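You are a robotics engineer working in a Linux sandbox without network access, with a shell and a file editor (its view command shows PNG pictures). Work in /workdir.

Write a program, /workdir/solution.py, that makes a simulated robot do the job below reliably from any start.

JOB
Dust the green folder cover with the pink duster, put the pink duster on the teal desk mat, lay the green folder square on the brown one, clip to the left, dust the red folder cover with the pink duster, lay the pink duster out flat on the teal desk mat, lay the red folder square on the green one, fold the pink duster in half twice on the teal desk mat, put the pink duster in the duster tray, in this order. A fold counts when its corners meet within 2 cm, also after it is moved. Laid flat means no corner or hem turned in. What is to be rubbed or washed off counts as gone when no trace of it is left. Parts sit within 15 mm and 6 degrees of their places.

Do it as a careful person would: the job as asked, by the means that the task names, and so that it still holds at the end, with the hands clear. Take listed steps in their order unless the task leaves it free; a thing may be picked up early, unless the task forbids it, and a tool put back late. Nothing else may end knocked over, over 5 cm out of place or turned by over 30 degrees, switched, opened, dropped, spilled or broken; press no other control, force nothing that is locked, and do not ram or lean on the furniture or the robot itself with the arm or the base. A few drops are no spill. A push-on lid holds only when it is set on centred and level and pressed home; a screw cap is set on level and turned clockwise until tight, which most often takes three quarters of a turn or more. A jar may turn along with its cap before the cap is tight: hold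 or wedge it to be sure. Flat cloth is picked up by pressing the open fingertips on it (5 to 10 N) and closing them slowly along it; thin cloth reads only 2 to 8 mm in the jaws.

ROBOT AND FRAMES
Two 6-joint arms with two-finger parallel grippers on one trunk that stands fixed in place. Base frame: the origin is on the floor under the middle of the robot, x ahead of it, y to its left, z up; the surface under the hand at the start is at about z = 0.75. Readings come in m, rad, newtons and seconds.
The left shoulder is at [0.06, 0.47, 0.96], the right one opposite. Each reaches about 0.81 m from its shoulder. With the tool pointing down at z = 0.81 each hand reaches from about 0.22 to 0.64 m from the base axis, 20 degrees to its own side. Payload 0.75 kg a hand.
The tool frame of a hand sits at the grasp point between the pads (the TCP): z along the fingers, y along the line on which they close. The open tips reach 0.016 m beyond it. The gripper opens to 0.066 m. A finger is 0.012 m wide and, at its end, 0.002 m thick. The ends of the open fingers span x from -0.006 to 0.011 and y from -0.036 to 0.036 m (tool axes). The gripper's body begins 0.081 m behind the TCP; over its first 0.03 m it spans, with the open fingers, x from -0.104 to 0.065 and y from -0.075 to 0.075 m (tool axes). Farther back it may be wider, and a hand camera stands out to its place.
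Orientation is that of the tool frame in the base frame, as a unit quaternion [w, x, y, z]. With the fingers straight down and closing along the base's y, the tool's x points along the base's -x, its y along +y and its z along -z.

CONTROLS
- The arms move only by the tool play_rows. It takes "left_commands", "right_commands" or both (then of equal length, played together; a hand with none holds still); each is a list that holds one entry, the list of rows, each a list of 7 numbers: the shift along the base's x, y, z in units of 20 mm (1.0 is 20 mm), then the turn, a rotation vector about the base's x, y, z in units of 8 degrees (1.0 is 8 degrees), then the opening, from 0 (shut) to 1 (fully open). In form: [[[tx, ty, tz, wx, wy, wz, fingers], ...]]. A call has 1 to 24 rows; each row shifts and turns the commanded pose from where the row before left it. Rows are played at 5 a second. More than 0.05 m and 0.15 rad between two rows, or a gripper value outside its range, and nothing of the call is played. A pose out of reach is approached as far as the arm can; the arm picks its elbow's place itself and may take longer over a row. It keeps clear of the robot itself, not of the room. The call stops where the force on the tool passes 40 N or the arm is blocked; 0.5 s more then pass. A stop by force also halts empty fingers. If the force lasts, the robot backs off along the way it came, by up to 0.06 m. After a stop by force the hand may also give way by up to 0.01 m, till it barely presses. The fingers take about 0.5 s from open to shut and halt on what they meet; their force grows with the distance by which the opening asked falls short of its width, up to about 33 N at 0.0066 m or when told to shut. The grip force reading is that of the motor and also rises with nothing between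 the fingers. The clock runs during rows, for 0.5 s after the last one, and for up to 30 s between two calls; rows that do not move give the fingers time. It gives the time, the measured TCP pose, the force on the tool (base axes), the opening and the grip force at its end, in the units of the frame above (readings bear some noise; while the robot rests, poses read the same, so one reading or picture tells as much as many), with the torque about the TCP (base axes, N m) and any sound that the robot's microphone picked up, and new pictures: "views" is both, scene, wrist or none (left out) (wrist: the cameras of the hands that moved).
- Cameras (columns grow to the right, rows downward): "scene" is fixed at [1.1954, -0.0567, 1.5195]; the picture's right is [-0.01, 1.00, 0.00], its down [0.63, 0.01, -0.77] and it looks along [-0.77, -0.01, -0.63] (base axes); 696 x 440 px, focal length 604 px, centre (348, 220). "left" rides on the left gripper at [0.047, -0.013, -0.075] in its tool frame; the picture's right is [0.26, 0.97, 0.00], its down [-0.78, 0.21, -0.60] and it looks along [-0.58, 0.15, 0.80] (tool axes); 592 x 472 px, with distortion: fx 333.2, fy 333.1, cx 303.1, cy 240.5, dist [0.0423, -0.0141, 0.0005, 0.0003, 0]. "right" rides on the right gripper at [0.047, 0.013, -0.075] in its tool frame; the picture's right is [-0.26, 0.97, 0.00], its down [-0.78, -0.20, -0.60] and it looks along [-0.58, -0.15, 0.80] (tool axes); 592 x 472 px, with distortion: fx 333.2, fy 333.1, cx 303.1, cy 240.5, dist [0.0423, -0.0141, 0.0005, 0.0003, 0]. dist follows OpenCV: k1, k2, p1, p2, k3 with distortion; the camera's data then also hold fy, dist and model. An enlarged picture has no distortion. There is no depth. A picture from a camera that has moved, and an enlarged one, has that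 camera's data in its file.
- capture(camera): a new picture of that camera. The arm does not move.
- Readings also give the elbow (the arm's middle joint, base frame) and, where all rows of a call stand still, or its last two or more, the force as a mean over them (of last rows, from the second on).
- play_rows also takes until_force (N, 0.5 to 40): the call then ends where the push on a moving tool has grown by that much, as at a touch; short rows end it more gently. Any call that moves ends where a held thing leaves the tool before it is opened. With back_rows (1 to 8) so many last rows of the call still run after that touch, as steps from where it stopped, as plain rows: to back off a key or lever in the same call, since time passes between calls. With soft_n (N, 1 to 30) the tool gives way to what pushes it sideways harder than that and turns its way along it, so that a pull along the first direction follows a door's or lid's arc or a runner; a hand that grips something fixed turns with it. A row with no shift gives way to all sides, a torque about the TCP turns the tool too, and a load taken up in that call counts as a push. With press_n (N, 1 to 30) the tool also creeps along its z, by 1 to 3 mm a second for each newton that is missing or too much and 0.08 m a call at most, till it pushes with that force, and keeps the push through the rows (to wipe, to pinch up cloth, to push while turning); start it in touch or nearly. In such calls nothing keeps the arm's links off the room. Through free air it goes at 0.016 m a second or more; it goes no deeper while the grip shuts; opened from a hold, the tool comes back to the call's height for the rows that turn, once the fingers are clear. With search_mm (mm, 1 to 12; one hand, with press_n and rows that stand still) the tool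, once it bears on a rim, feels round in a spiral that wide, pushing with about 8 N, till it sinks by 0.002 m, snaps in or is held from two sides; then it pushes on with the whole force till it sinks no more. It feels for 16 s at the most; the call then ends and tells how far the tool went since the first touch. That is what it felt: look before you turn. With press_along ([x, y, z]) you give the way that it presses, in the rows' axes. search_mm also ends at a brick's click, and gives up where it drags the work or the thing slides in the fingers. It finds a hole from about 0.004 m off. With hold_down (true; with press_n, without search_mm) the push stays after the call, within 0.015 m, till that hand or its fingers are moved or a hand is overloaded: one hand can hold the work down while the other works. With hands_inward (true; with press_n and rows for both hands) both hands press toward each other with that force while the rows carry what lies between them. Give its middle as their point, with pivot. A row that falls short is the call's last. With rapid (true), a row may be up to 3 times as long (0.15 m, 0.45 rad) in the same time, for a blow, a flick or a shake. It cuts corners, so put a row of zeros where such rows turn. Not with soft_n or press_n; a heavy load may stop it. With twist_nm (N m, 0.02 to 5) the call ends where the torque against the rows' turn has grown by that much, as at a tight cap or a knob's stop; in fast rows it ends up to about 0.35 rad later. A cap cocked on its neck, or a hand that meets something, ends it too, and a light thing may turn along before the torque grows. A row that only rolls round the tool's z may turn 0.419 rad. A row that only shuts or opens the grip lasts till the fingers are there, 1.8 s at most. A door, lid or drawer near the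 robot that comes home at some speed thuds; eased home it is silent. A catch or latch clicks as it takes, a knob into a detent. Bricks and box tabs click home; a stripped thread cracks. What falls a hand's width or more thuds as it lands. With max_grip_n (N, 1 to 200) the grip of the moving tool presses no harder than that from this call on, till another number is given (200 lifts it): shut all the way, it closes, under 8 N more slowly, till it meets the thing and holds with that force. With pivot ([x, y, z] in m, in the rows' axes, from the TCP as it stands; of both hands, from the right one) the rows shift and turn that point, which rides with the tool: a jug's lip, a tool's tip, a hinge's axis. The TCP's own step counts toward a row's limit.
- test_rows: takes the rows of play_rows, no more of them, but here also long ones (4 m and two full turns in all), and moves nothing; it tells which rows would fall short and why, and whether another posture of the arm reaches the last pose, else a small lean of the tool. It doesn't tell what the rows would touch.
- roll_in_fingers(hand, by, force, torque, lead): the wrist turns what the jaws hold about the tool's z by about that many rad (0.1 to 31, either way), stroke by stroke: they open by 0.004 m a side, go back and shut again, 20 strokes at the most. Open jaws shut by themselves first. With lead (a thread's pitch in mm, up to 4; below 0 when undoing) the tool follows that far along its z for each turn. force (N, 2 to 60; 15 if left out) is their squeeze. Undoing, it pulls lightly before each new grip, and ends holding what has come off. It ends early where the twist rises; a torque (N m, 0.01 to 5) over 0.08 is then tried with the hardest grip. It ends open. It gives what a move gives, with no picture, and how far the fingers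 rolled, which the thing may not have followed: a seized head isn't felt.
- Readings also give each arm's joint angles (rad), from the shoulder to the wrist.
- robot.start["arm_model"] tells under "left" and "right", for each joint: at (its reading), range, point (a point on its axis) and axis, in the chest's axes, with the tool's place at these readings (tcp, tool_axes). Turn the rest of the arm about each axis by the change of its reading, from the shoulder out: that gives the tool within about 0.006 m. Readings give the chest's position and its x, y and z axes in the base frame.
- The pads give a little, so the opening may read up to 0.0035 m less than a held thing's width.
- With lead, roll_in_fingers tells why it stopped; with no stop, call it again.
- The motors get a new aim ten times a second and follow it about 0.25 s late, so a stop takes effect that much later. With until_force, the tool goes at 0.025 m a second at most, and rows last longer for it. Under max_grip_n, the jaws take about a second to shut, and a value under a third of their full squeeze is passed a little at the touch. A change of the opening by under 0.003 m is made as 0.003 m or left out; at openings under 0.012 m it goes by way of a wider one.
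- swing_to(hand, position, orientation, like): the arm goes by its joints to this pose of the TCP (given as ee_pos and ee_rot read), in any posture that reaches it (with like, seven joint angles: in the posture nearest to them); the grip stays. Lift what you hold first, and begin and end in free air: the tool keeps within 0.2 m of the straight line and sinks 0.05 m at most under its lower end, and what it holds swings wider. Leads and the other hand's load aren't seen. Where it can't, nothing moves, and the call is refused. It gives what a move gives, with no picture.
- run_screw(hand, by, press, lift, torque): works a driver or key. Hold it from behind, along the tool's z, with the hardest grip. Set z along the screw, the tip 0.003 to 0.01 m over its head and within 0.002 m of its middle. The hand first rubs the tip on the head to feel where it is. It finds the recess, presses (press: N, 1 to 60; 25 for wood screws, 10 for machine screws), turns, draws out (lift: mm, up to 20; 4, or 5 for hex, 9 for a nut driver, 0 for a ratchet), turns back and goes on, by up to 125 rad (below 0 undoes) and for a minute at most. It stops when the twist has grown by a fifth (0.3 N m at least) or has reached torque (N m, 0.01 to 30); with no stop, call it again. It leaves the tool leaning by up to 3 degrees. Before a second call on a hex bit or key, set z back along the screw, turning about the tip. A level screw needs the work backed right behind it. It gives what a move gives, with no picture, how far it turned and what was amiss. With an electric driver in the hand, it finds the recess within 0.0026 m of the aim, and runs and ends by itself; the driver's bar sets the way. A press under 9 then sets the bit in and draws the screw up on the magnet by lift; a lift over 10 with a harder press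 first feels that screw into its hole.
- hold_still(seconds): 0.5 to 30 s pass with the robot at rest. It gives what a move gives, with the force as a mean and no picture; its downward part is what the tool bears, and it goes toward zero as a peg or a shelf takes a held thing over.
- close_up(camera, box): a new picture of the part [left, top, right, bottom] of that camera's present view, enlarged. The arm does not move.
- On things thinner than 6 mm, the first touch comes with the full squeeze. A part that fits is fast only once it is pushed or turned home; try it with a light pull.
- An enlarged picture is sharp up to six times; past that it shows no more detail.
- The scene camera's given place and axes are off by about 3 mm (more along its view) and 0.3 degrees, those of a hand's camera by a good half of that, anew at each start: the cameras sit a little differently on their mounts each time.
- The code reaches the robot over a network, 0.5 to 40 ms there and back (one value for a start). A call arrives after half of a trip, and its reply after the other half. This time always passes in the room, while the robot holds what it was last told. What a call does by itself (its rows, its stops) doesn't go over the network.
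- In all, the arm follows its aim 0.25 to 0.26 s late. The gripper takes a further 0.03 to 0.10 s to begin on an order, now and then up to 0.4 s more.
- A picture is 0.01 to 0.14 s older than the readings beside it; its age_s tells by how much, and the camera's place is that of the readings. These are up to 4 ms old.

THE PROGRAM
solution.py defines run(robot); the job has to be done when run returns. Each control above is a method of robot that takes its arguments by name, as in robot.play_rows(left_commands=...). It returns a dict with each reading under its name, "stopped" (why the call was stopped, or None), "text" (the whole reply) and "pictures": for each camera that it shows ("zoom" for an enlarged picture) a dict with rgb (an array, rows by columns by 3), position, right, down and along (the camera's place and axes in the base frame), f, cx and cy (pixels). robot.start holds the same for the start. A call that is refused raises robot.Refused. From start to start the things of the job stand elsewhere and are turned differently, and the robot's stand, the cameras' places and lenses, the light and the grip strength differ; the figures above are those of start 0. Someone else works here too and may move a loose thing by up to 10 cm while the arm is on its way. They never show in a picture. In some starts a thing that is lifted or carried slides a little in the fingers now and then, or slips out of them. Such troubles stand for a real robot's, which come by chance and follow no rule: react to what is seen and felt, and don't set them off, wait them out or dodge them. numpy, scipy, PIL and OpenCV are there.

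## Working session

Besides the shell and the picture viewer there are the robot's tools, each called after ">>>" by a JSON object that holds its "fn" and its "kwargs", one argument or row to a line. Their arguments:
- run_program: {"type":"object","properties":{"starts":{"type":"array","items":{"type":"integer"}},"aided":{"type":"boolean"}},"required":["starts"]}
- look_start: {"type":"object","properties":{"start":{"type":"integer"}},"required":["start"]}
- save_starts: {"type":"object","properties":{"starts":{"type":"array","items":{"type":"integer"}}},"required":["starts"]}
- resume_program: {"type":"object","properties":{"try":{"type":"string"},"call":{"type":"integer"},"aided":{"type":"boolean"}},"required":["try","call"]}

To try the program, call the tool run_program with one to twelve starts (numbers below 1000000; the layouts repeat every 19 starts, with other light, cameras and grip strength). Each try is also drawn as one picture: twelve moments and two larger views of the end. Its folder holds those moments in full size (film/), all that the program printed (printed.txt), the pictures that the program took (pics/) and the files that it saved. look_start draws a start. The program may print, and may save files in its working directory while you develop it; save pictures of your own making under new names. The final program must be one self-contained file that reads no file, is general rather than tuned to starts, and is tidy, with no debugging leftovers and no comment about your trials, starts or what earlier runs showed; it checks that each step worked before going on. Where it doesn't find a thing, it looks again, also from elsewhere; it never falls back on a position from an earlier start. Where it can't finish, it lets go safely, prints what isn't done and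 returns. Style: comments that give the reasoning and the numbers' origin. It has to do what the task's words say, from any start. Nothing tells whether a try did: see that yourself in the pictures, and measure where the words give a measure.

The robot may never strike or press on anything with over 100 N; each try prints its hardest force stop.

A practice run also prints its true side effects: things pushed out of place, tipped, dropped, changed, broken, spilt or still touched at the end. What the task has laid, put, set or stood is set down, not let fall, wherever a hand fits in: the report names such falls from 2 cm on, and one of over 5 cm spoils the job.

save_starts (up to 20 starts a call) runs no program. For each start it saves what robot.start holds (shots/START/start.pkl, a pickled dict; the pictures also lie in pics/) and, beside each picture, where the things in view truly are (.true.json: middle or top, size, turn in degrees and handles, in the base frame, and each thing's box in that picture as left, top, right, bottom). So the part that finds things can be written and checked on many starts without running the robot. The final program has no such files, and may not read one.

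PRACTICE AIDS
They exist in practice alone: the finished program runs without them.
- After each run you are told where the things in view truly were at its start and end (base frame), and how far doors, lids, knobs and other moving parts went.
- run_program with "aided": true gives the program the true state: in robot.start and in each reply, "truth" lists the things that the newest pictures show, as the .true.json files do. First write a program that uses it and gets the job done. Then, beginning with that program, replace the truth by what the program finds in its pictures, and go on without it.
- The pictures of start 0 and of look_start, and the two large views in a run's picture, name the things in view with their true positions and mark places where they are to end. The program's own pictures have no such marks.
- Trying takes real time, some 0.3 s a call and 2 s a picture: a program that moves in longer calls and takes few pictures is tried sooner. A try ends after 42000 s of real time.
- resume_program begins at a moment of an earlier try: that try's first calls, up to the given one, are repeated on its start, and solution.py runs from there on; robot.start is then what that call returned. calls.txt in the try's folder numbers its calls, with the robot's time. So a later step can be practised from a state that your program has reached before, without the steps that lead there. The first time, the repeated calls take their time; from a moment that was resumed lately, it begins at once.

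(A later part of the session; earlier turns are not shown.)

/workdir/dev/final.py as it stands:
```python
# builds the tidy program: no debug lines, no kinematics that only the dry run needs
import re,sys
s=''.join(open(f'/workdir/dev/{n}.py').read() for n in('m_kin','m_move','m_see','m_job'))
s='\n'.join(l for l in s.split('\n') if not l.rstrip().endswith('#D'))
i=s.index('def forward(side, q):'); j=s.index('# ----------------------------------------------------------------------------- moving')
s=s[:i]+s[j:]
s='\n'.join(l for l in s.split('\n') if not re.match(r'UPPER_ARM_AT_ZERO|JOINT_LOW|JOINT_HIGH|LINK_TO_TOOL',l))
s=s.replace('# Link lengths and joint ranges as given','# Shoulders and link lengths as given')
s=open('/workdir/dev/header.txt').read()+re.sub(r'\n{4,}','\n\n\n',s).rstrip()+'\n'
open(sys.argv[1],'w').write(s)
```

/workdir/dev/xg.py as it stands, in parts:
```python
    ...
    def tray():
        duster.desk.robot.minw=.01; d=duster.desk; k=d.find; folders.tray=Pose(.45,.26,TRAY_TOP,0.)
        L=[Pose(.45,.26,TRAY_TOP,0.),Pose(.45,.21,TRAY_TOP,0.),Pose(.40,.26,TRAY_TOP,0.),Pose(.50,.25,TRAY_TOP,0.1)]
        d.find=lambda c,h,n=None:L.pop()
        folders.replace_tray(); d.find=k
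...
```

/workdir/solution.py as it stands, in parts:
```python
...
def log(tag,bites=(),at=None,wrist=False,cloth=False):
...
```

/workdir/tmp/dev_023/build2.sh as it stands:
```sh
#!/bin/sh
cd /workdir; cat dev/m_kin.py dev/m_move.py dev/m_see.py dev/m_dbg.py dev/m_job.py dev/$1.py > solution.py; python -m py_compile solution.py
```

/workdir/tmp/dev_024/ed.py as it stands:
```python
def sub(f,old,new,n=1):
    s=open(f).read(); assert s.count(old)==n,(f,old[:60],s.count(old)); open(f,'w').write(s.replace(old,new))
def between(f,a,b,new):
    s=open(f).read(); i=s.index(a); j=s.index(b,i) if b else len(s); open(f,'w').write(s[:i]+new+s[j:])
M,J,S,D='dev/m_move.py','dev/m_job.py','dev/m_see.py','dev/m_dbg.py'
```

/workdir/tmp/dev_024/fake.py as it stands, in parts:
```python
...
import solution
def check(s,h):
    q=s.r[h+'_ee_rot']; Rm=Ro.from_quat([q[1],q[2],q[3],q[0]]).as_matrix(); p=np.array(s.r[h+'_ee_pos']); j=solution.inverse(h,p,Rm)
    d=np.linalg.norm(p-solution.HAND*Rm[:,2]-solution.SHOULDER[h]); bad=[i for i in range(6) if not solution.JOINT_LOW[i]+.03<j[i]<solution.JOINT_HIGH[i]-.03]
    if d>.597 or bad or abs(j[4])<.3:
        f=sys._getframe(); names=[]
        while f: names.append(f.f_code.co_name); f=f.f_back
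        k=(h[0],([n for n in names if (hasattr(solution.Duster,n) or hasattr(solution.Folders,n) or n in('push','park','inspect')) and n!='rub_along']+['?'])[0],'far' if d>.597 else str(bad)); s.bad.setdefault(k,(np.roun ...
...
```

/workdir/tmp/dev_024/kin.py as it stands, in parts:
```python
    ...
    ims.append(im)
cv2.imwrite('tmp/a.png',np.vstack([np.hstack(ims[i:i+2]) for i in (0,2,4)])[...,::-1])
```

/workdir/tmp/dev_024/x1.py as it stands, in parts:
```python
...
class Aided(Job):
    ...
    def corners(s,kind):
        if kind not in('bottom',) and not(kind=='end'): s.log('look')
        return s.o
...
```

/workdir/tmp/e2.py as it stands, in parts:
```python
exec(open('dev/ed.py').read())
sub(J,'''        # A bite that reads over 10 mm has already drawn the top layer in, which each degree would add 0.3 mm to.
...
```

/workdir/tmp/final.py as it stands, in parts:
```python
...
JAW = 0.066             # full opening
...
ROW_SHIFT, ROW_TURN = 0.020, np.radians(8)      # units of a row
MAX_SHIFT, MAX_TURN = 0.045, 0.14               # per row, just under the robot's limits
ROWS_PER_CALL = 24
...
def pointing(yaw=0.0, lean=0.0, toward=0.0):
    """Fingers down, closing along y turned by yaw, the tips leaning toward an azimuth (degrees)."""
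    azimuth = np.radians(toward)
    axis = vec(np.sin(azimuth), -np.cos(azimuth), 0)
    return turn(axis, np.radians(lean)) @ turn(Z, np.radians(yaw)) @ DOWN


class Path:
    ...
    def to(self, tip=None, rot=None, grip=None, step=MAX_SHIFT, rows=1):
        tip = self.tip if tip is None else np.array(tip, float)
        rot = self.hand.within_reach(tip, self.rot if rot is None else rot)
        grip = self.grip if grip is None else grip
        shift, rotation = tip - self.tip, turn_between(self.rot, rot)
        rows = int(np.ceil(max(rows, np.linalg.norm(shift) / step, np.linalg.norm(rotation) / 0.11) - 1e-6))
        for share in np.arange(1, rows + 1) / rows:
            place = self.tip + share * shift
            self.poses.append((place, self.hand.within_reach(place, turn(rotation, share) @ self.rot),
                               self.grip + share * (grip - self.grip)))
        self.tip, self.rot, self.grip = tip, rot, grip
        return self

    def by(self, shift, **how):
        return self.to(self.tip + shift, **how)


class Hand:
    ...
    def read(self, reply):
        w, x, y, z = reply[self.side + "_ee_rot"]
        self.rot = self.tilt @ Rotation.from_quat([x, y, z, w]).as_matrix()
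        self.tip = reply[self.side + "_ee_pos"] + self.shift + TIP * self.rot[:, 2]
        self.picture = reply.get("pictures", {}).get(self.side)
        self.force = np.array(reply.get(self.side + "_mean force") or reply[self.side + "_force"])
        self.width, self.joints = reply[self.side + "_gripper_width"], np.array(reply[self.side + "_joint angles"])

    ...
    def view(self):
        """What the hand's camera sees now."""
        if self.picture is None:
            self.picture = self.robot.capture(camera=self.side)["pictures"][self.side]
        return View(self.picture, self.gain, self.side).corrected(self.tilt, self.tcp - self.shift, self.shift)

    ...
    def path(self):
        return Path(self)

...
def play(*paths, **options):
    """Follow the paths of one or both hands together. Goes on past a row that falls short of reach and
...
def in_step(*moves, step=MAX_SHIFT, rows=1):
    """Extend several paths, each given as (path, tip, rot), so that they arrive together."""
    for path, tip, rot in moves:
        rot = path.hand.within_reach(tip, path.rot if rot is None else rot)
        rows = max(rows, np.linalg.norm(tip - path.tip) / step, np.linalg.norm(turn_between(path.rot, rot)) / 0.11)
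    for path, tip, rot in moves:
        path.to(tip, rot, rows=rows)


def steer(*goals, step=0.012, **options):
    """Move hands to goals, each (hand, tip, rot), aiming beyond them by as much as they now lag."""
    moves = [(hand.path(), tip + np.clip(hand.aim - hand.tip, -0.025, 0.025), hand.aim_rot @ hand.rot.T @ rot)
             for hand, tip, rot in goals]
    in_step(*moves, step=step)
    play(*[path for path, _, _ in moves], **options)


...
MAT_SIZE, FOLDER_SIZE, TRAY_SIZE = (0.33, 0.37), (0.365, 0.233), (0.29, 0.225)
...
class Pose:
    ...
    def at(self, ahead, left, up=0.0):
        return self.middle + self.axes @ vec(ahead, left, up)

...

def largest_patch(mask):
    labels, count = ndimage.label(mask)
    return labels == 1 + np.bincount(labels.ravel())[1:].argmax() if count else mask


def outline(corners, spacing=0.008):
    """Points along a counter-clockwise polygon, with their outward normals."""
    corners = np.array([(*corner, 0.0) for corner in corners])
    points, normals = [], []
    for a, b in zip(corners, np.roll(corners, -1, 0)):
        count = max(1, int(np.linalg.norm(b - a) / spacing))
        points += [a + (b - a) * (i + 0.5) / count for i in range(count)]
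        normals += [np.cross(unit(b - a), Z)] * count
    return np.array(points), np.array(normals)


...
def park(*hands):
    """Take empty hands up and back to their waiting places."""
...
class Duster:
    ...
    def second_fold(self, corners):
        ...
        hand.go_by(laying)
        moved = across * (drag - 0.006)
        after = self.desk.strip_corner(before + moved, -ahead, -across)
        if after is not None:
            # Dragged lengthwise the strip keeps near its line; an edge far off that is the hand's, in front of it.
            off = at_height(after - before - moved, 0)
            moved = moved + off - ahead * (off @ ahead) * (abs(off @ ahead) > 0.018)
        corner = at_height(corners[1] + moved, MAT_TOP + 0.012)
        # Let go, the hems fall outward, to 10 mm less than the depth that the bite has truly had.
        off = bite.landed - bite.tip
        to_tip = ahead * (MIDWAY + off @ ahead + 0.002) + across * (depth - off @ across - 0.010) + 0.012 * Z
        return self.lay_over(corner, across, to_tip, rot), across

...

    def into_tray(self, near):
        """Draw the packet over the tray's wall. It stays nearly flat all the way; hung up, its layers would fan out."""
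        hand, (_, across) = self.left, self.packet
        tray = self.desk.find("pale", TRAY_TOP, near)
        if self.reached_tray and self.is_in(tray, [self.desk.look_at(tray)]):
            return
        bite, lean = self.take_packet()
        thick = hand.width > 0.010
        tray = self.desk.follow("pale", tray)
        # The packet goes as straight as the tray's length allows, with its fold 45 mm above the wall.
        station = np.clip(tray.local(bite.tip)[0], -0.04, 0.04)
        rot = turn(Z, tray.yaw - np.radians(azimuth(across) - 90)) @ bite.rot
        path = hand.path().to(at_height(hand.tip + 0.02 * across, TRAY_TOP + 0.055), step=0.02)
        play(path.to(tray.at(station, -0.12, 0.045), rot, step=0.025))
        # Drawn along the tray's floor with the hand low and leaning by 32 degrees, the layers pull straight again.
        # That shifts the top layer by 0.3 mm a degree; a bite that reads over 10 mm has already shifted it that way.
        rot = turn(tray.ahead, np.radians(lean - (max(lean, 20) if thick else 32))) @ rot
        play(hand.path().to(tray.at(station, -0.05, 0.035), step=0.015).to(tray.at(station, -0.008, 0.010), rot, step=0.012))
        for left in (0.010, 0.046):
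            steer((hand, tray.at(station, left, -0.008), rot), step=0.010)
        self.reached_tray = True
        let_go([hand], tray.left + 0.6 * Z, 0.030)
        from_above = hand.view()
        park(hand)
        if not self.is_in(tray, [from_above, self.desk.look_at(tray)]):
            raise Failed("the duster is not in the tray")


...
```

```bash
cd /workdir; for f in runs/027_*; do echo "== $f $(grep '## plan' $f/trace.txt) $(grep '# seen' $f/trace.txt | tail -1 | cut -c1-18) $(grep '# off lifted left' $f/trace.txt | tail -1| sed 's/.* w/w/')"; grep '^#T' $f/trace.txt | grep -v '#T end' | cut -c4-170; done
```

```text
== runs/027_start9006 ## plan T1 -9 # seen [-6 -7] acr w 9.0
in [-63 62 757] [-63 47 758] [-65 44 767] [-57 44 776] tip [1 154] 776 F [ 0. -1.  3.] tray [-2 -9] gap 19
back [-67 34 757] [-66 19 758] [-69 15 767] [-61 16 775] tip [-4 125] 774 F [-6.  3.  3.] tray [-2 -9] gap 19
back [-66 22 757] [-65 7 758] [-68 5 767] [-60 3 775] tip [-1 111] 775 F [-5.  1.  4.] tray [-2 -9] gap 20
back [-66 16 758] [-66 3 757] [-69 2 767] [-60 2 775] tip [1 101] 777 F [-6.  3.  2.] tray [-2 -9] gap 15
let [-66 18 757] [-65 4 758] [-69 3 766] [-61 4 776] tip [-2 112] 866 F [-1. -0. -5.] tray [-2 -9] gap 15
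down [-66 18 757] [-65 4 758] [-69 3 766] [-61 4 776] tip [-18 187] 762 F [ 2. -1.  3.] tray [-2 -9] gap 15
shove [-66 18 757] [-65 4 758] [-69 3 766] [-61 4 776] tip [-22 168] 759 F [-8.  3.  2.] tray [-2 -9] gap 15
shove [-66 18 757] [-65 4 758] [-69 3 766] [-61 4 776] tip [-19 155] 762 F [-5.  3.  3.] tray [-2 -9] gap 15
shove [-66 18 757] [-65 4 758] [-69 3 766] [-61 4 776] tip [-18 148] 762 F [-6.  4.  2.] tray [-2 -9] gap 15
shove [-66 17 757] [-65 3 758] [-69 2 767] [-61 3 776] tip [-17 138] 762 F [-6.  4.  2.] tray [-2 -9] gap 15
shoved [-65 17 757] [-65 3 758] [-69 2 767] [-61 3 776] tip [-20 164] 843 F [-1.  0. -4.] tray [-2 -9] gap 15
== runs/027_start9007 ## plan T1 9 # seen [-10 11] ac w 9.0
in [-90 45 759] [-88 37 763] [-89 35 771] [-89 51 779] tip [-40 155] 773 F [ 6. -2. -2.] tray [-6 3] gap 16
back [-97 20 758] [-94 12 762] [-95 10 770] [-96 25 778] tip [-45 127] 774 F [-4.  2. -2.] tray [-6 3] gap 15
back [-97 11 758] [-96 2 762] [-97 1 770] [-96 15 778] tip [-38 110] 778 F [-6.  3.  2.] tray [-6 3] gap 14
back [-97 7 760] [-96 1 763] [-97 1 770] [-97 9 782] tip [-40 101] 778 F [-6.  2.  4.] tray [-6 3] gap 8
let [-98 8 759] [-96 1 763] [-97 1 769] [-98 13 781] tip [-41 112] 867 F [-1.  0. -6.] tray [-6 3] gap 11
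down [-98 8 759] [-96 1 763] [-97 1 769] [-98 13 781] tip [-57 187] 761 F [ 1. -0.  3.] tray [-6 3] gap 11
shove [-98 8 759] [-96 1 763] [-97 1 769] [-98 13 781] tip [-60 170] 760 F [-7.  4.  2.] tray [-6 3] gap 11
shove [-98 8 759] [-96 1 763] [-97 1 769] [-98 13 781] tip [-56 158] 763 F [-6.  4.  3.] tray [-6 3] gap 11
shove [-98 8 759] [-96 1 763] [-97 1 769] [-98 12 781] tip [-55 146] 762 F [-7.  5.  3.] tray [-6 3] gap 10
shove [-97 7 760] [-96 1 763] [-97 1 769] [-97 9 782] tip [-55 138] 763 F [-7.  4.  2.] tray [-6 3] gap 8
shoved [-97 7 760] [-96 1 763] [-97 1 769] [-97 10 782] tip [-58 163] 845 F [-1.  1. -4.] tray [-6 3] gap 9
== runs/027_start9008 ## plan T3 -9 # seen [-6 0] acro w 9.8
in [-105 30 757] [-103 21 761] [-106 17 768] [-102 32 778] tip [-40 141] 774 F [ 5. -2. -3.] tray [-8 -11] gap 16
let [-105 34 757] [-104 25 761] [-106 21 768] [-103 35 778] tip [-46 157] 866 F [-1. -1. -5.] tray [-8 -11] gap 14
down [-105 34 757] [-104 25 761] [-106 21 768] [-103 35 778] tip [-65 200] 763 F [1. 1. 3.] tray [-8 -11] gap 14
shove [-105 34 757] [-104 24 761] [-106 20 768] [-102 34 777] tip [-70 167] 759 F [-7.  3.  2.] tray [-8 -11] gap 15
shove [-103 25 757] [-102 16 761] [-104 12 768] [-100 26 778] tip [-65 157] 762 F [-6.  4.  2.] tray [-8 -11] gap 15
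shove [-101 15 757] [-98 5 761] [-101 1 768] [-98 15 778] tip [-65 147] 763 F [-7.  4.  3.] tray [-8 -11] gap 15
shove [-101 11 757] [-98 2 760] [-101 1 768] [-98 11 778] tip [-64 139] 761 F [-6.  5.  2.] tray [-8 -11] gap 11
shoved [-101 11 757] [-98 2 760] [-101 1 768] [-98 11 778] tip [-67 164] 843 F [-0.  0. -5.] tray [-8 -11] gap 11
== runs/027_start9010 ## plan T2 9 # seen [0 14] acro w 12.7
in [-90 36 759] [-86 31 762] [-87 43 772] [-86 52 778] tip [-32 156] 772 F [ 4. -3. -2.] tray [-11 1] gap 21
let [-90 40 759] [-86 34 762] [-87 46 772] [-86 54 778] tip [-38 174] 863 F [-0.  1. -5.] tray [-11 1] gap 20
down [-90 40 759] [-86 34 762] [-87 46 772] [-86 54 778] tip [-53 17] 753 F [-3.  5.  2.] tray [-11 1] gap 20
pat [-90 40 759] [-86 34 762] [-87 47 772] [-87 55 778] tip [-54 19] 752 F [  6. -10.  -2.] tray [-11 1] gap 21
pat [-90 42 757] [-86 44 763] [-85 49 780] [-86 56 784] tip [-52 37] 753 F [ 5. -9. -4.] tray [-9 10] gap 15
pat [-87 50 760] [-82 53 766] [-82 57 785] [-83 64 788] tip [-49 46] 756 F [ 6. -9. -5.] tray [-9 10] gap 14
patted [-87 47 758] [-82 43 761] [-84 53 774] [-84 62 778] tip [-44 26] 841 F [-1.  1. -4.] tray [-9 10] gap 19
down [-87 47 759] [-82 43 761] [-84 53 774] [-85 69 777] tip [-49 202] 763 F [ 1. -0.  5.] tray [-9 10] gap 27
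shove [-79 18 758] [-74 13 761] [-76 24 774] [-79 40 777] tip [-53 172] 760 F [-5.  6.  5.] tray [-9 10] gap 27
shove [-77 6 759] [-72 2 761] [-74 11 777] [-77 26 778] tip [-52 157] 761 F [-5.  7.  3.] tray [-9 10] gap 24
shove [-78 5 757] [-72 2 762] [-74 4 783] [-78 18 783] tip [-51 146] 762 F [-6.  6.  4.] tray [-9 10] gap 17
shove [-78 5 757] [-72 2 762] [-74 2 784] [-77 14 787] tip [-50 138] 763 F [-4.  5.  4.] tray [-9 10] gap 13
shoved [-78 4 757] [-72 2 762] [-73 7 782] [-77 23 782] tip [-52 164] 842 F [-1.  1. -5.] tray [-9 10] gap 21
== runs/027_start9011 ## plan T1 9 # seen [4 10] acro w 10.3
in [-74 38 760] [-71 40 765] [-68 48 772] [-75 62 775] tip [-9 155] 773 F [ 3. -2. -1.] tray [-1 3] gap 24
back [-74 11 760] [-72 13 765] [-68 21 772] [-76 35 774] tip [-9 126] 777 F [-5.  4.  3.] tray [-1 3] gap 24
back [-73 1 760] [-70 2 766] [-66 8 775] [-75 20 776] tip [-9 111] 775 F [-6.  4.  3.] tray [-1 3] gap 19
back [-73 2 760] [-70 1 766] [-66 5 777] [-76 16 778] tip [-7 101] 776 F [-6.  4.  2.] tray [-1 3] gap 16
let [-73 2 759] [-71 2 765] [-66 8 774] [-77 23 773] tip [-9 111] 867 F [-0.  0. -4.] tray [-1 3] gap 22
down [-73 2 759] [-71 2 765] [-66 8 774] [-77 23 773] tip [-27 185] 762 F [2. 0. 4.] tray [-1 3] gap 22
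shove [-73 2 759] [-71 2 765] [-66 8 774] [-77 23 773] tip [-29 170] 760 F [-5.  4.  2.] tray [-1 3] gap 22
shove [-73 2 759] [-71 2 765] [-66 8 774] [-77 23 773] tip [-27 156] 762 F [-4.  4.  3.] tray [-1 3] gap 22
shove [-73 2 759] [-71 2 765] [-66 8 774] [-77 23 773] tip [-25 146] 763 F [-5.  5.  2.] tray [-1 3] gap 22
shove [-73 2 759] [-70 2 765] [-66 7 774] [-76 22 773] tip [-25 139] 763 F [-4.  3.  3.] tray [-1 3] gap 21
shoved [-73 2 759] [-71 2 765] [-66 7 774] [-77 22 773] tip [-27 165] 844 F [ 0.  0. -5.] tray [-1 3] gap 21
== runs/027_start9013 ## plan T3 9 # seen [5 3] acros w 8.9
in [-92 23 760] [-91 19 765] [-85 16 771] [-89 29 777] tip [-40 140] 773 F [ 3. -2. -1.] tray [-7 6] gap 15
let [-92 25 760] [-91 21 765] [-85 18 771] [-89 31 777] tip [-47 156] 864 F [-1.  0. -5.] tray [-7 6] gap 15
down [-92 25 760] [-91 21 765] [-85 18 771] [-89 31 777] tip [-50 201] 762 F [0. 0. 3.] tray [-7 6] gap 15
shove [-89 16 759] [-87 10 765] [-81 8 771] [-86 21 777] tip [-53 170] 758 F [-8.  5.  2.] tray [-7 6] gap 14
shove [-87 8 760] [-85 3 765] [-79 1 771] [-84 13 777] tip [-49 157] 762 F [-6.  4.  2.] tray [-7 6] gap 13
shove [-87 5 761] [-85 1 765] [-79 1 771] [-84 10 779] tip [-48 146] 762 F [-6.  6.  2.] tray [-7 6] gap 10
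shove [-88 2 760] [-85 1 765] [-79 1 771] [-83 6 786] tip [-48 138] 763 F [-6.  6.  2.] tray [-7 6] gap 9
shoved [-88 2 760] [-85 1 765] [-80 1 771] [-83 7 785] tip [-51 163] 843 F [-2.  0. -4.] tray [-7 6] gap 8
== runs/027_start9014 ## plan T2 -9 # seen [5 -11] acr w 8.0
in [-84 38 758] [-83 34 763] [-73 30 770] [-74 41 776] tip [-30 154] 774 F [ 2. -2.  0.] tray [-2 -9] gap 14
let [-84 39 758] [-83 35 764] [-73 32 770] [-74 42 777] tip [-37 170] 862 F [-0. -0. -6.] tray [-2 -9] gap 14
down [-84 39 758] [-83 35 764] [-73 32 770] [-74 42 777] tip [-31 15] 756 F [ 6. -5.  7.] tray [-2 -9] gap 14
pat [-83 38 758] [-81 35 764] [-71 31 770] [-73 41 777] tip [-35 20] 756 F [ 6. -8.  2.] tray [-5 -5] gap 14
pat [-85 39 758] [-83 35 764] [-73 31 770] [-75 41 777] tip [-35 34] 756 F [ 6. -9. -0.] tray [-1 5] gap 14
pat [-84 37 758] [-82 35 764] [-72 31 770] [-74 41 777] tip [-33 46] 756 F [ 6. -8. -2.] tray [5 13] gap 14
patted [-83 38 758] [-81 34 763] [-71 30 770] [-74 41 776] tip [-30 30] 837 F [-1.  2. -4.] tray [4 8] gap 15
down [-83 38 758] [-81 34 763] [-72 31 770] [-77 45 776] tip [-30 203] 766 F [ 1. -1. 12.] tray [4 8] gap 16
shove [-78 13 758] [-76 10 763] [-67 6 770] [-72 21 776] tip [-27 176] 765 F [-6.  8. 19.] tray [4 8] gap 16
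shove [-78 3 759] [-76 2 764] [-66 2 770] [-70 8 782] tip [-29 157] 764 F [-4.  8. 18.] tray [4 7] gap 12
shove [-78 3 759] [-76 2 764] [-66 2 769] [-69 2 790] tip [-30 146] 764 F [-4. 10. 21.] tray [4 7] gap 12
shove [-78 6 760] [-76 4 765] [-66 2 770] [-64 -1 810] tip [-31 138] 764 F [-5. 11. 24.] tray [4 7] gap 15
shoved [-78 4 759] [-76 2 765] [-66 2 770] [-68 2 802] tip [-48 162] 828 F [-1.  0. -5.] tray [4 7] gap 12
== runs/027_start9016 ## plan T3 -9 # seen [-4 -9] acr w 9.6
in [-79 40 757] [-73 33 759] [-75 19 763] [-78 31 775] tip [-9 140] 778 F [ 0. -1.  2.] tray [-5 1] gap 21
let [-79 39 757] [-73 32 759] [-74 18 763] [-77 31 775] tip [-15 157] 863 F [-1.  0. -6.] tray [-5 1] gap 21
down [-79 39 757] [-73 32 759] [-74 18 763] [-77 31 775] tip [-32 201] 763 F [0. 0. 4.] tray [-5 1] gap 21
shove [-79 38 757] [-73 32 759] [-74 18 762] [-77 30 776] tip [-34 170] 760 F [-6.  7.  2.] tray [-5 1] gap 20
shove [-76 28 757] [-72 22 759] [-73 8 763] [-76 20 776] tip [-32 157] 763 F [-6.  6.  2.] tray [-5 1] gap 20
shove [-75 22 758] [-71 16 759] [-71 4 760] [-74 13 777] tip [-32 145] 763 F [-5.  6.  2.] tray [-5 1] gap 18
shove [-75 18 759] [-70 12 759] [-70 3 760] [-73 8 780] tip [-31 138] 761 F [-5.  7.  3.] tray [-5 1] gap 16
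shoved [-75 18 758] [-70 12 759] [-70 3 760] [-73 9 779] tip [-35 166] 842 F [-0. -0. -4.] tray [-5 1] gap 16
== runs/027_start9018 ## plan T1 -9 # seen [3 -9] acro w 8.8
in [-112 56 757] [-112 50 762] [-108 37 768] [-102 51 775] tip [-38 152] 776 F [ 2. -1.  3.] tray [-9 1] gap 19
back [-117 36 757] [-115 31 761] [-112 19 768] [-106 32 775] tip [-41 130] 774 F [-1.  3.  5.] tray [-9 1] gap 18
back [-121 21 757] [-120 16 761] [-116 3 767] [-111 16 775] tip [-43 110] 776 F [-5.  3.  3.] tray [-9 1] gap 18
back [-121 19 757] [-121 14 761] [-116 2 767] [-112 12 775] tip [-41 101] 777 F [-8.  3.  3.] tray [-9 1] gap 17
let [-121 20 757] [-120 14 761] [-116 2 767] [-113 13 774] tip [-43 111] 865 F [-0. -0. -6.] tray [-9 1] gap 18
down [-121 20 757] [-120 14 761] [-116 2 767] [-113 13 774] tip [-78 187] 762 F [ 1. -1.  3.] tray [-9 1] gap 18
shove [-121 20 757] [-120 14 761] [-116 2 767] [-113 13 774] tip [-81 168] 760 F [-6.  4.  2.] tray [-9 1] gap 18
shove [-121 20 757] [-120 14 761] [-116 2 767] [-113 13 774] tip [-77 157] 762 F [-4.  3.  1.] tray [-9 1] gap 18
shove [-121 20 757] [-120 14 761] [-116 2 767] [-113 13 774] tip [-77 147] 763 F [-7.  4.  3.] tray [-9 1] gap 18
shove [-121 19 757] [-120 13 761] [-116 2 767] [-112 11 775] tip [-76 139] 762 F [-7.  3.  3.] tray [-9 1] gap 17
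shoved [-121 19 757] [-120 13 761] [-116 2 767] [-113 11 775] tip [-79 164] 844 F [-2. -0. -4.] tray [-9 1] gap 17
== runs/027_start9019 ## plan T3 -9 # seen [-8 3] acro w 9.0
in [-78 33 757] [-72 32 763] [-61 11 768] [-61 25 776] tip [-9 138] 775 F [ 2. -2.  2.] tray [-8 -6] gap 28
let [-77 35 757] [-71 34 762] [-59 14 768] [-60 29 776] tip [-13 155] 863 F [ 0. -1. -6.] tray [-8 -6] gap 28
down [-77 35 757] [-71 34 762] [-59 14 768] [-60 29 776] tip [-30 200] 760 F [-5.  2.  3.] tray [-8 -6] gap 28
shove [-78 29 757] [-73 28 762] [-61 7 767] [-62 22 776] tip [-27 167] 760 F [-8.  3.  2.] tray [-8 -6] gap 28
shove [-80 21 757] [-73 19 763] [-62 2 767] [-62 13 776] tip [-25 156] 762 F [-8.  3.  2.] tray [-8 -6] gap 26
shove [-79 17 757] [-73 16 762] [-62 2 767] [-62 8 777] tip [-25 148] 762 F [-8.  4.  2.] tray [-8 -6] gap 23
shove [-78 12 758] [-72 12 763] [-62 2 767] [-61 3 786] tip [-27 138] 763 F [-9.  4.  3.] tray [-8 -6] gap 20
shoved [-78 12 758] [-72 11 763] [-62 2 767] [-62 4 784] tip [-30 162] 843 F [-1.  0. -4.] tray [-8 -5] gap 19
== runs/027_start9020 ## plan T3 9 # seen [-1 7] acro w 12.2
in [-110 45 757] [-110 29 758] [-113 33 769] [-110 35 776] tip [-40 140] 776 F [-2.  1.  2.] tray [-5 4] gap 16
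let [-110 53 757] [-111 37 758] [-114 41 769] [-111 44 777] tip [-46 158] 865 F [-0.  1. -4.] tray [-5 4] gap 16
down [-110 53 757] [-111 37 758] [-114 41 769] [-111 44 777] tip [-69 201] 761 F [-1.  1.  3.] tray [-5 4] gap 16
shove [-104 36 757] [-103 21 758] [-107 25 768] [-104 28 777] tip [-72 169] 760 F [-5.  4.  3.] tray [-5 4] gap 15
shove [-99 25 757] [-99 9 758] [-103 14 768] [-100 16 777] tip [-68 157] 762 F [-4.  5.  2.] tray [-5 4] gap 16
shove [-96 15 759] [-95 2 757] [-98 4 771] [-95 6 779] tip [-67 146] 763 F [-4.  6.  2.] tray [-5 4] gap 13
shove [-96 13 760] [-95 2 757] [-99 3 773] [-95 5 781] tip [-68 137] 762 F [-3.  5.  2.] tray [-5 4] gap 11
shoved [-96 14 759] [-95 2 757] [-99 3 773] [-95 5 780] tip [-70 163] 844 F [-1. -1. -4.] tray [-5 4] gap 12
== runs/027_start9023 ## plan T2 -9 # seen [-7 -12] ac w 9.5
in [-116 63 757] [-114 58 761] [-117 43 764] [-113 56 777] tip [-41 153] 776 F [-6. -1.  5.] tray [-7 2] gap 20
let [-115 64 757] [-112 59 761] [-115 44 764] [-111 58 777] tip [-42 171] 863 F [-0. -1. -6.] tray [-9 8] gap 20
down [-115 65 757] [-112 59 761] [-114 44 764] [-111 58 777] tip [-75 16] 758 F [ 2. -0.  6.] tray [-8 7] gap 21
pat [-115 64 757] [-112 59 761] [-115 44 764] [-111 58 777] tip [-78 18] 758 F [ 7. -8.  1.] tray [-10 10] gap 20
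pat [-113 64 757] [-111 59 761] [-113 44 764] [-110 58 777] tip [-79 33] 758 F [ 6. -6.  0.] tray [-3 22] gap 20
pat [-113 66 757] [-111 60 761] [-113 45 764] [-110 59 777] tip [-77 47] 759 F [ 6. -6. -2.] tray [3 30] gap 22
patted [-114 65 757] [-112 60 761] [-114 45 764] [-110 58 777] tip [-76 31] 841 F [ 1.  0. -4.] tray [2 25] gap 20
down [-114 66 757] [-112 60 761] [-114 47 764] [-113 61 776] tip [-72 202] 767 F [-0.  1. 11.] tray [2 25] gap 19
shove [-109 42 757] [-107 37 761] [-110 22 764] [-108 37 776] tip [-70 175] 766 F [-4.  6. 16.] tray [2 25] gap 20
shove [-109 24 757] [-107 18 761] [-108 4 764] [-107 18 776] tip [-72 157] 766 F [-4.  7. 19.] tray [2 25] gap 20
shove [-109 18 757] [-107 12 761] [-108 1 764] [-108 12 777] tip [-72 148] 765 F [-4.  9. 24.] tray [2 25] gap 17
shove [-108 11 758] [-106 6 763] [-108 1 763] [-108 5 786] tip [-72 139] 766 F [-4.  9. 26.] tray [2 25] gap 10
shoved [-109 8 757] [-106 6 762] [-108 1 763] [-107 3 787] tip [-98 154] 826 F [-0. -0. -4.] tray [2 25] gap 7
```

```bash
cd /workdir && python - <<'E'
import cv2,glob,numpy as np
out=[]
for d in sorted(glob.glob('runs/027_*')):
    im=cv2.imread(glob.glob(d+'/*shoved_scene.png')[0]); im=cv2.resize(im,(520,int(520*im.shape[0]/im.shape[1]))); c=np.zeros((340,520,3),'u1'); c[:min(340,im.shape[0])]=im[:340]
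    cv2.putText(c,d[-4:],(5,22),0,.8,(0,255,255),2); out.append(c)
cv2.imwrite('tmp/a.png',np.vstack([np.hstack(out[i:i+4]) for i in(0,4,8)]))
E
```

```text
(no output)
```

View /workdir/tmp/a.png

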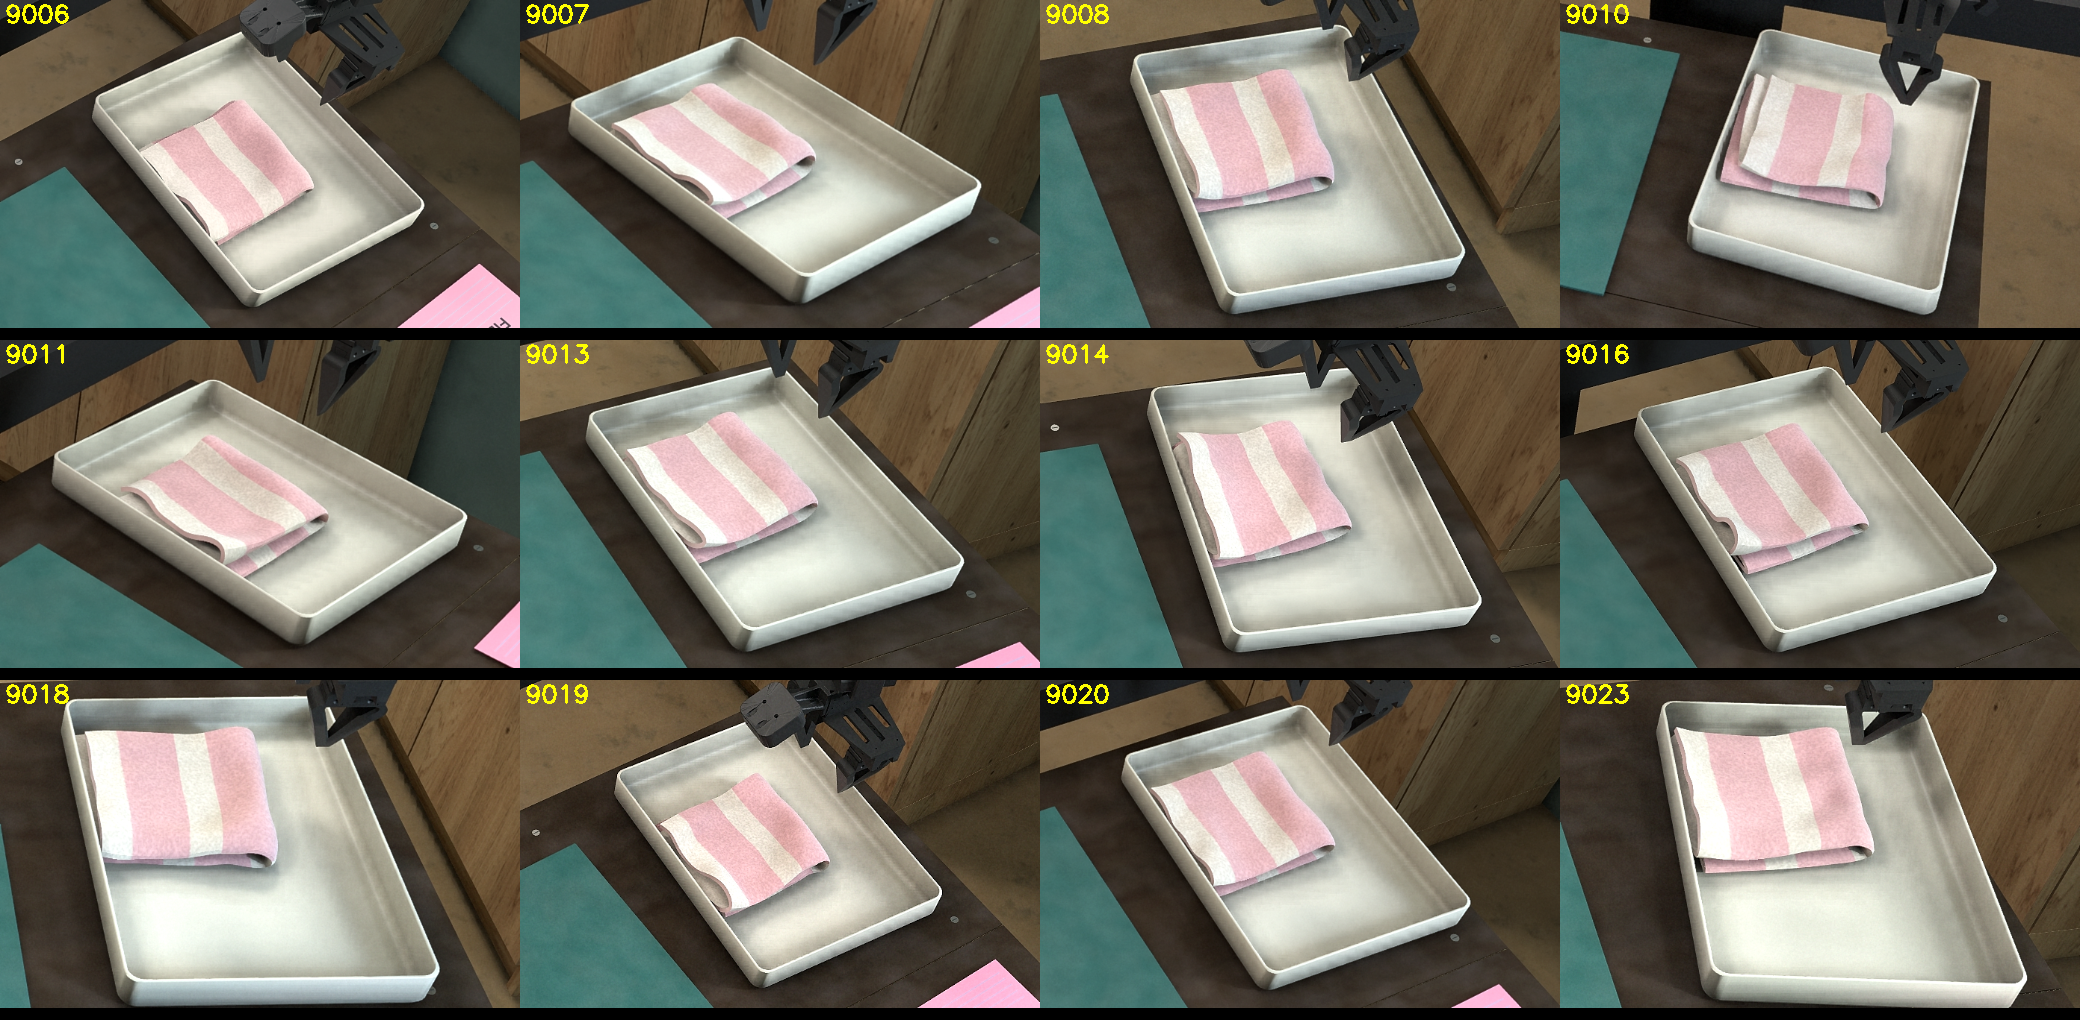

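```bash
cd /workdir && python - <<'E'
exec(open('dev/ed.py').read())
sub(J,'''        # Let go, the hems fall outward, to 10 mm less than the depth that the bite has truly had.
''','''        # Let go, the hems fall outward, to 10 mm less than the depth that the bite has truly had. They are laid
        # 2 mm farther, as the tray's wall later squares a top that overhangs better than one that falls short.
''')
sub(J,'''across * (depth - off @ across - 0.010) + 0.012 * Z''','''across * (depth - off @ across - 0.012) + 0.012 * Z''')
sub(J,'''    def into_tray(self, near):''','''    def square_up(self, tray, station):
        """Carrying shifts the packet's layers. So it is shoved by its fold against the tray's right wall, as one
        squares a stack of paper: the layer that sticks out meets the wall first, and the others slide on."""
        hand, rot = self.left, pointing(np.degrees(tray.yaw) - 90)
        # The open fingers go down between the fold and the left wall, to 10 mm above the floor.
        for left in (0.083, 0.093):
            start = tray.at(station, left, -0.020)
            play(hand.path().to(start + 0.08 * Z, rot, JAW, step=0.03))
            steer((hand, start + 0.04 * Z, rot))
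            steer((hand, start, rot))
            log("behind", at=tray, cloth=True) #D
            # The joints' friction reads as up to 5 N; with more, a finger stands on the cloth or the wall.
            if hand.force[2] < 8:
                # The packet is 148 mm long, and the finger's side 6 mm from its middle. It goes 17 mm beyond
                # where the hems meet the wall; any farther, and the top layer would climb it.
                for gap in (0.010, -0.008, -0.017):
                    steer((hand, tray.at(station, 0.004 - TRAY_SIZE[1] / 2 + 0.154 + gap, -0.020), rot), step=0.008)
                play(hand.path().by(0.03 * tray.left, step=0.01))
                return

    def into_tray(self, near):''')
sub(J,'''        for left in (0.010, 0.046):
''','''        # Once its hems have dropped off the wall, it comes back to 1 cm from it.
        for left in (0.010, 0.042, 0.018):
''')
sub(J,'''        from_above = hand.view()
        park(hand)
''','''        from_above = hand.view()
        # The fingers push a little nearer to the robot than they held it, which is toward its corners.
        self.square_up(tray, station - 0.012)
        park(hand)
''')
E
sh dev/build2.sh xf && python dev/fake.py 11 2>&1 | tail -13 | cut -c1-200; grep -n 'square_up' /tmp/fake/trace.txt | head; python dev/final.py solution.py; wc -l solution.py; cat dev/header.txt; python -m pyflakes solution.py 2>&1 | head; grep -nE '#D|note\(|log\(|keep\(|open\(|truth|trace' solution.py | head; awk 'length>135' solution.py | wc -l
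```

```text
  soft x
  soft the red folder was not found
Done.
11 t 1979
    ('r', 'rub', '[]') ([0.45, 0.14, 0.88], [1.0, 0.9, 1.0, -0.1, 0.2, -0.5])
    ('r', 'hold_aside', '[]') ([0.52, 0.15, 0.91], [0.9, 1.1, 0.7, 0.2, 0.2, -0.8])
    ('r', 'pick', '[]') ([0.49, 0.14, 0.81], [0.9, 1.2, 0.8, 1.6, 0.2, -0.4])
    ('r', 'pick', '[1]') ([0.49, 0.15, 0.8], [0.9, 1.2, 0.8, 2.3, 0.2, -1.0])
    ('r', 'second_fold', '[]') ([0.35, -0.14, 0.93], [0.8, 0.0, 2.2, 0.7, 0.2, 0.2])
    ('r', 'take_end', '[]') ([0.35, -0.13, 0.92], [0.8, 0.1, 2.2, 0.4, 0.3, 0.5])
    ('r', 'lay_over', '[]') ([0.41, -0.04, 0.91], [0.8, 0.4, 1.7, 0.4, 0.3, 0.5])
    ('l', 'into_tray', '[]') ([0.44, -0.17, 0.85], [-1.0, 1.1, 0.9, -0.1, 0.2, -1.0])
    ('l', 'into_tray', '[1]') ([0.45, -0.2, 0.84], [-1.0, 1.2, 0.7, -1.8, 0.0, 0.7])
2203:square_up:1419 t=1935.6 l [445 -11 853] e=[0 0 8] ln=9 F=[-1 0 0] w=66.0 g=0  
2204:square_up:1420 t=1936.9 l [445 -11 805] e=[0 0 8] ln=8 F=[-1 0 0] w=66.0 g=0  
2205:square_up:1421 t=1938.2 l [445 -11 765] e=[0 0 8] ln=7 F=[-1 0 0] w=66.0 g=0  
2208:square_up:1428 t=1939.5 l [445 -39 765] e=[0 0 8] ln=13 F=[-1 0 0] w=66.0 g=0  
2209:square_up:1428 t=1940.6 l [445 -57 765] e=[0 0 8] ln=17 F=[-1 0 0] w=66.0 g=0  
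2210:square_up:1428 t=1941.5 l [444 -66 765] e=[0 0 8] ln=19 F=[-1 0 0] w=66.0 g=0  
2211:square_up:1429 t=1942.6 l [445 -36 765] e=[0 0 8] ln=19 F=[-1 0 0] w=66.0 g=0  
1670 solution.py
"""Dust two folders, stack them square, fold the duster twice and put it in its tray, with two soft arms.

Things are found by fitting their outlines in the scene camera's pictures, or in a hand's where that camera does not
show them. The hands' readings are some millimetres and degrees off, so before fine work each hand corrects them by
where its camera sees the desk mat or a folder. Every step checks its result and is tried up to three times.
Lengths are in m and forces in N; "near", "far", "left" and "right" are as the robot sees them.
"""
python3.13: No module named pyflakes
342:    green_red, green_blue = np.log(g / r), np.log(g / b)
14
```

```bash
cd /workdir && awk '{ if (length>m) m=length } END {print m}' solution.py; sed -n 1,30p solution.py; grep -n -A28 "def wipe(self" solution.py; grep -n -A24 "def square_up" solution.py; python - <<'E'
import ast,builtins,sys
src=open('/workdir/solution.py').read(); t=ast.parse(src)
import symtable
top=symtable.symtable(src,'s','exec'); defined={s.get_name() for s in top.get_symbols() if s.is_assigned() or s.is_imported() or s.is_namespace()}|set(dir(builtins))
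used=set()
def walk(tb):
    for s in tb.get_symbols():
        if s.is_global() and s.is_referenced():
            used.add(s.get_name())
            if s.get_name() not in defined: print('undefined',s.get_name(),tb.get_name())
    for c in tb.get_children(): walk(c)
walk(top)
print('unused',sorted(n for n in defined-set(dir(builtins))-used-{s.get_name() for s in top.get_symbols() if s.is_referenced()}))
E
```

```text
150
"""Dust two folders, stack them square, fold the duster twice and put it in its tray, with two soft arms.

Things are found by fitting their outlines in the scene camera's pictures, or in a hand's where that camera does not
show them. The hands' readings are some millimetres and degrees off, so before fine work each hand corrects them by
where its camera sees the desk mat or a folder. Every step checks its result and is tried up to three times.
Lengths are in m and forces in N; "near", "far", "left" and "right" are as the robot sees them.
"""
import copy
import re

import numpy as np
import cv2
from scipy import ndimage, optimize
from scipy.spatial.transform import Rotation

LEFT, RIGHT = "left", "right"
X, Y, Z = np.eye(3)
TIP = 0.016             # the fingertips lie this far beyond the TCP
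JAW = 0.066             # full opening

# Shoulders and link lengths as given in robot.start["arm_model"].
SHOULDER = {LEFT: np.array([0.06, 0.47, 0.96]), RIGHT: np.array([0.06, -0.47, 0.96])}
UPPER_ARM, FOREARM, HAND = 0.3059, 0.3000, 0.1997
WRIST_REACH = 0.590                 # short of the stretched arm (0.606), where it cannot be steered
DOWN = np.diag([-1.0, 1.0, -1.0])   # fingers down, closing along y


def vec(*values):
    return np.array(values, float)

1028:    def wipe(self, colour, cover, strokes, force):
1029-        """Carry out the strokes, wherever the cover is moved to meanwhile; returns where it then lies."""
1030-        false_alarms = 0
1031-        for _ in range(8):
1032-            # The arms hide part of the cover, which can make it seem up to 16 mm off; that would come again.
1033-            least = 0.020 if false_alarms else 0.008
1034-            strokes, began = self.rub(cover, strokes, force - self.eased,
1035-                                      lambda: false_alarms < 3 and self.desk.has_moved(colour, cover, least))
1036-            loose = bool(strokes) and self.working_loose()
1037-            self.hold_aside()
1038-            if loose:
1039-                print("The duster is working loose, and is taken anew.")
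1040-                self.regrips -= 1
1041-                self.lay_down()
1042-                self.take_near_corners()
1043-                self.hold_aside()
1044-            was, cover = cover, self.desk.find(colour, cover.middle[2], cover)
1045-            moved = np.linalg.norm(cover.middle - was.middle) > 0.005
1046-            if moved and began:
1047-                self.eased = min(self.eased + 1.5, 2.5)
1048-            if not strokes:
1049-                return cover
1050-            false_alarms += not (moved or loose)
1051-        raise Failed(f"the {colour} folder does not stay put")
1052-
1053-    def dust(self, colour, height):
1054-        """Wipe all of the cover twice with 5 N, or less once that has dragged the folder along. A patch is clean
1055-        when it has lost its dust and another wipe takes nothing more off; the others are scrubbed, harder."""
1056-        cover, self.regrips, self.eased = self.desk.find(colour, height), 2, 0.0
1284:    def square_up(self, tray, station):
1285-        """Carrying shifts the packet's layers. So it is shoved by its fold against the tray's right wall, as one
1286-        squares a stack of paper: the layer that sticks out meets the wall first, and the others slide on."""
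1287-        hand, rot = self.left, pointing(np.degrees(tray.yaw) - 90)
1288-        # The open fingers go down between the fold and the left wall, to 10 mm above the floor.
1289-        for left in (0.083, 0.093):
1290-            start = tray.at(station, left, -0.020)
1291-            play(hand.path().to(start + 0.08 * Z, rot, JAW, step=0.03))
1292-            steer((hand, start + 0.04 * Z, rot))
1293-            steer((hand, start, rot))
1294-            # The joints' friction reads as up to 5 N; with more, a finger stands on the cloth or the wall.
1295-            if hand.force[2] < 8:
1296-                # The packet is 148 mm long, and the finger's side 6 mm from its middle. It goes 17 mm beyond
1297-                # where the hems meet the wall; any farther, and the top layer would climb it.
1298-                for gap in (0.010, -0.008, -0.017):
1299-                    steer((hand, tray.at(station, 0.004 - TRAY_SIZE[1] / 2 + 0.154 + gap, -0.020), rot), step=0.008)
1300-                play(hand.path().by(0.03 * tray.left, step=0.01))
1301-                return
1302-
1303-    def into_tray(self, near):
1304-        """Draw the packet over the tray's wall. It stays nearly flat all the way; hung up, its layers would fan out."""
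1305-        hand, (_, across) = self.left, self.packet
1306-        tray = self.desk.find("pale", TRAY_TOP, near)
1307-        if self.reached_tray and self.is_in(tray, [self.desk.look_at(tray)]):
1308-            return
unused ['MAX_TURN', 'Y', 'largest_patch', 'run']
```

```bash
cd /workdir && grep -n "largest_patch" dev/*.py | grep -v m_job_025 | cut -c1-120; python - <<'E'
exec(open('dev/ed.py').read())
between(S,'def largest_patch','def outline(','')
sub(M,'MAX_SHIFT, MAX_TURN = 0.045, 0.14               # per row, just under the robot\'s limits','MAX_SHIFT, MAX_TURN = 0.045, 0.11               # per row, with room to spare under the robot\'s limits')
sub(M,'np.linalg.norm(rotation) / 0.11)','np.linalg.norm(rotation) / MAX_TURN)')
sub(M,'rot)) / 0.11)','rot)) / MAX_TURN)')
E
sh dev/build2.sh xf && python dev/fake.py 11 2>&1 | grep -E "Done|Traceback|Error| t "; python dev/final.py solution.py && python -m py_compile solution.py && cp solution.py tmp/final_028.py && mkdir -p tmp/dev_028 && cp dev/m_*.py tmp/dev_028/; timeout 500 python dev/fake.py 3 2>&1 | tail -6 | cut -c1-200
```

```text
dev/m_see.py:114:def largest_patch(mask):
Done.
11 t 1979
    check(s,h)
    ~~~~~^^^^^
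  File "/workdir/dev/fake.py", line 29, in check
    q=s.r[h+'_ee_rot']; Rm=Ro.from_quat([q[1],q[2],q[3],q[0]]).as_matrix(); p=np.array(s.r[h+'_ee_pos']); j=solution.inverse(h,p,Rm)
                                                                                                            ^^^^^^^^^^^^^^^^
AttributeError: module 'solution' has no attribute 'inverse'
```

```bash
cd /workdir && sed -i 's/^def check(s,h):/def check(s,h):\n    if not hasattr(solution,"inverse"): return/' dev/fake.py && timeout 550 python dev/fake.py 3 2>&1 | tail -6 | cut -c1-200; cmp solution.py tmp/final_028.py && echo same
```

```text
Could not dust the green cover: dust is left on the green cover
Could not dust the green cover: dust is left on the green cover
Could not dust the green cover: dust is left on the green cover
Not done: dust the green cover; put the duster on the mat; lay the green folder on the brown one; dust the red cover; lay the duster out flat; lay the red folder on the green one; put the tray back in
3 t 3455
same
```

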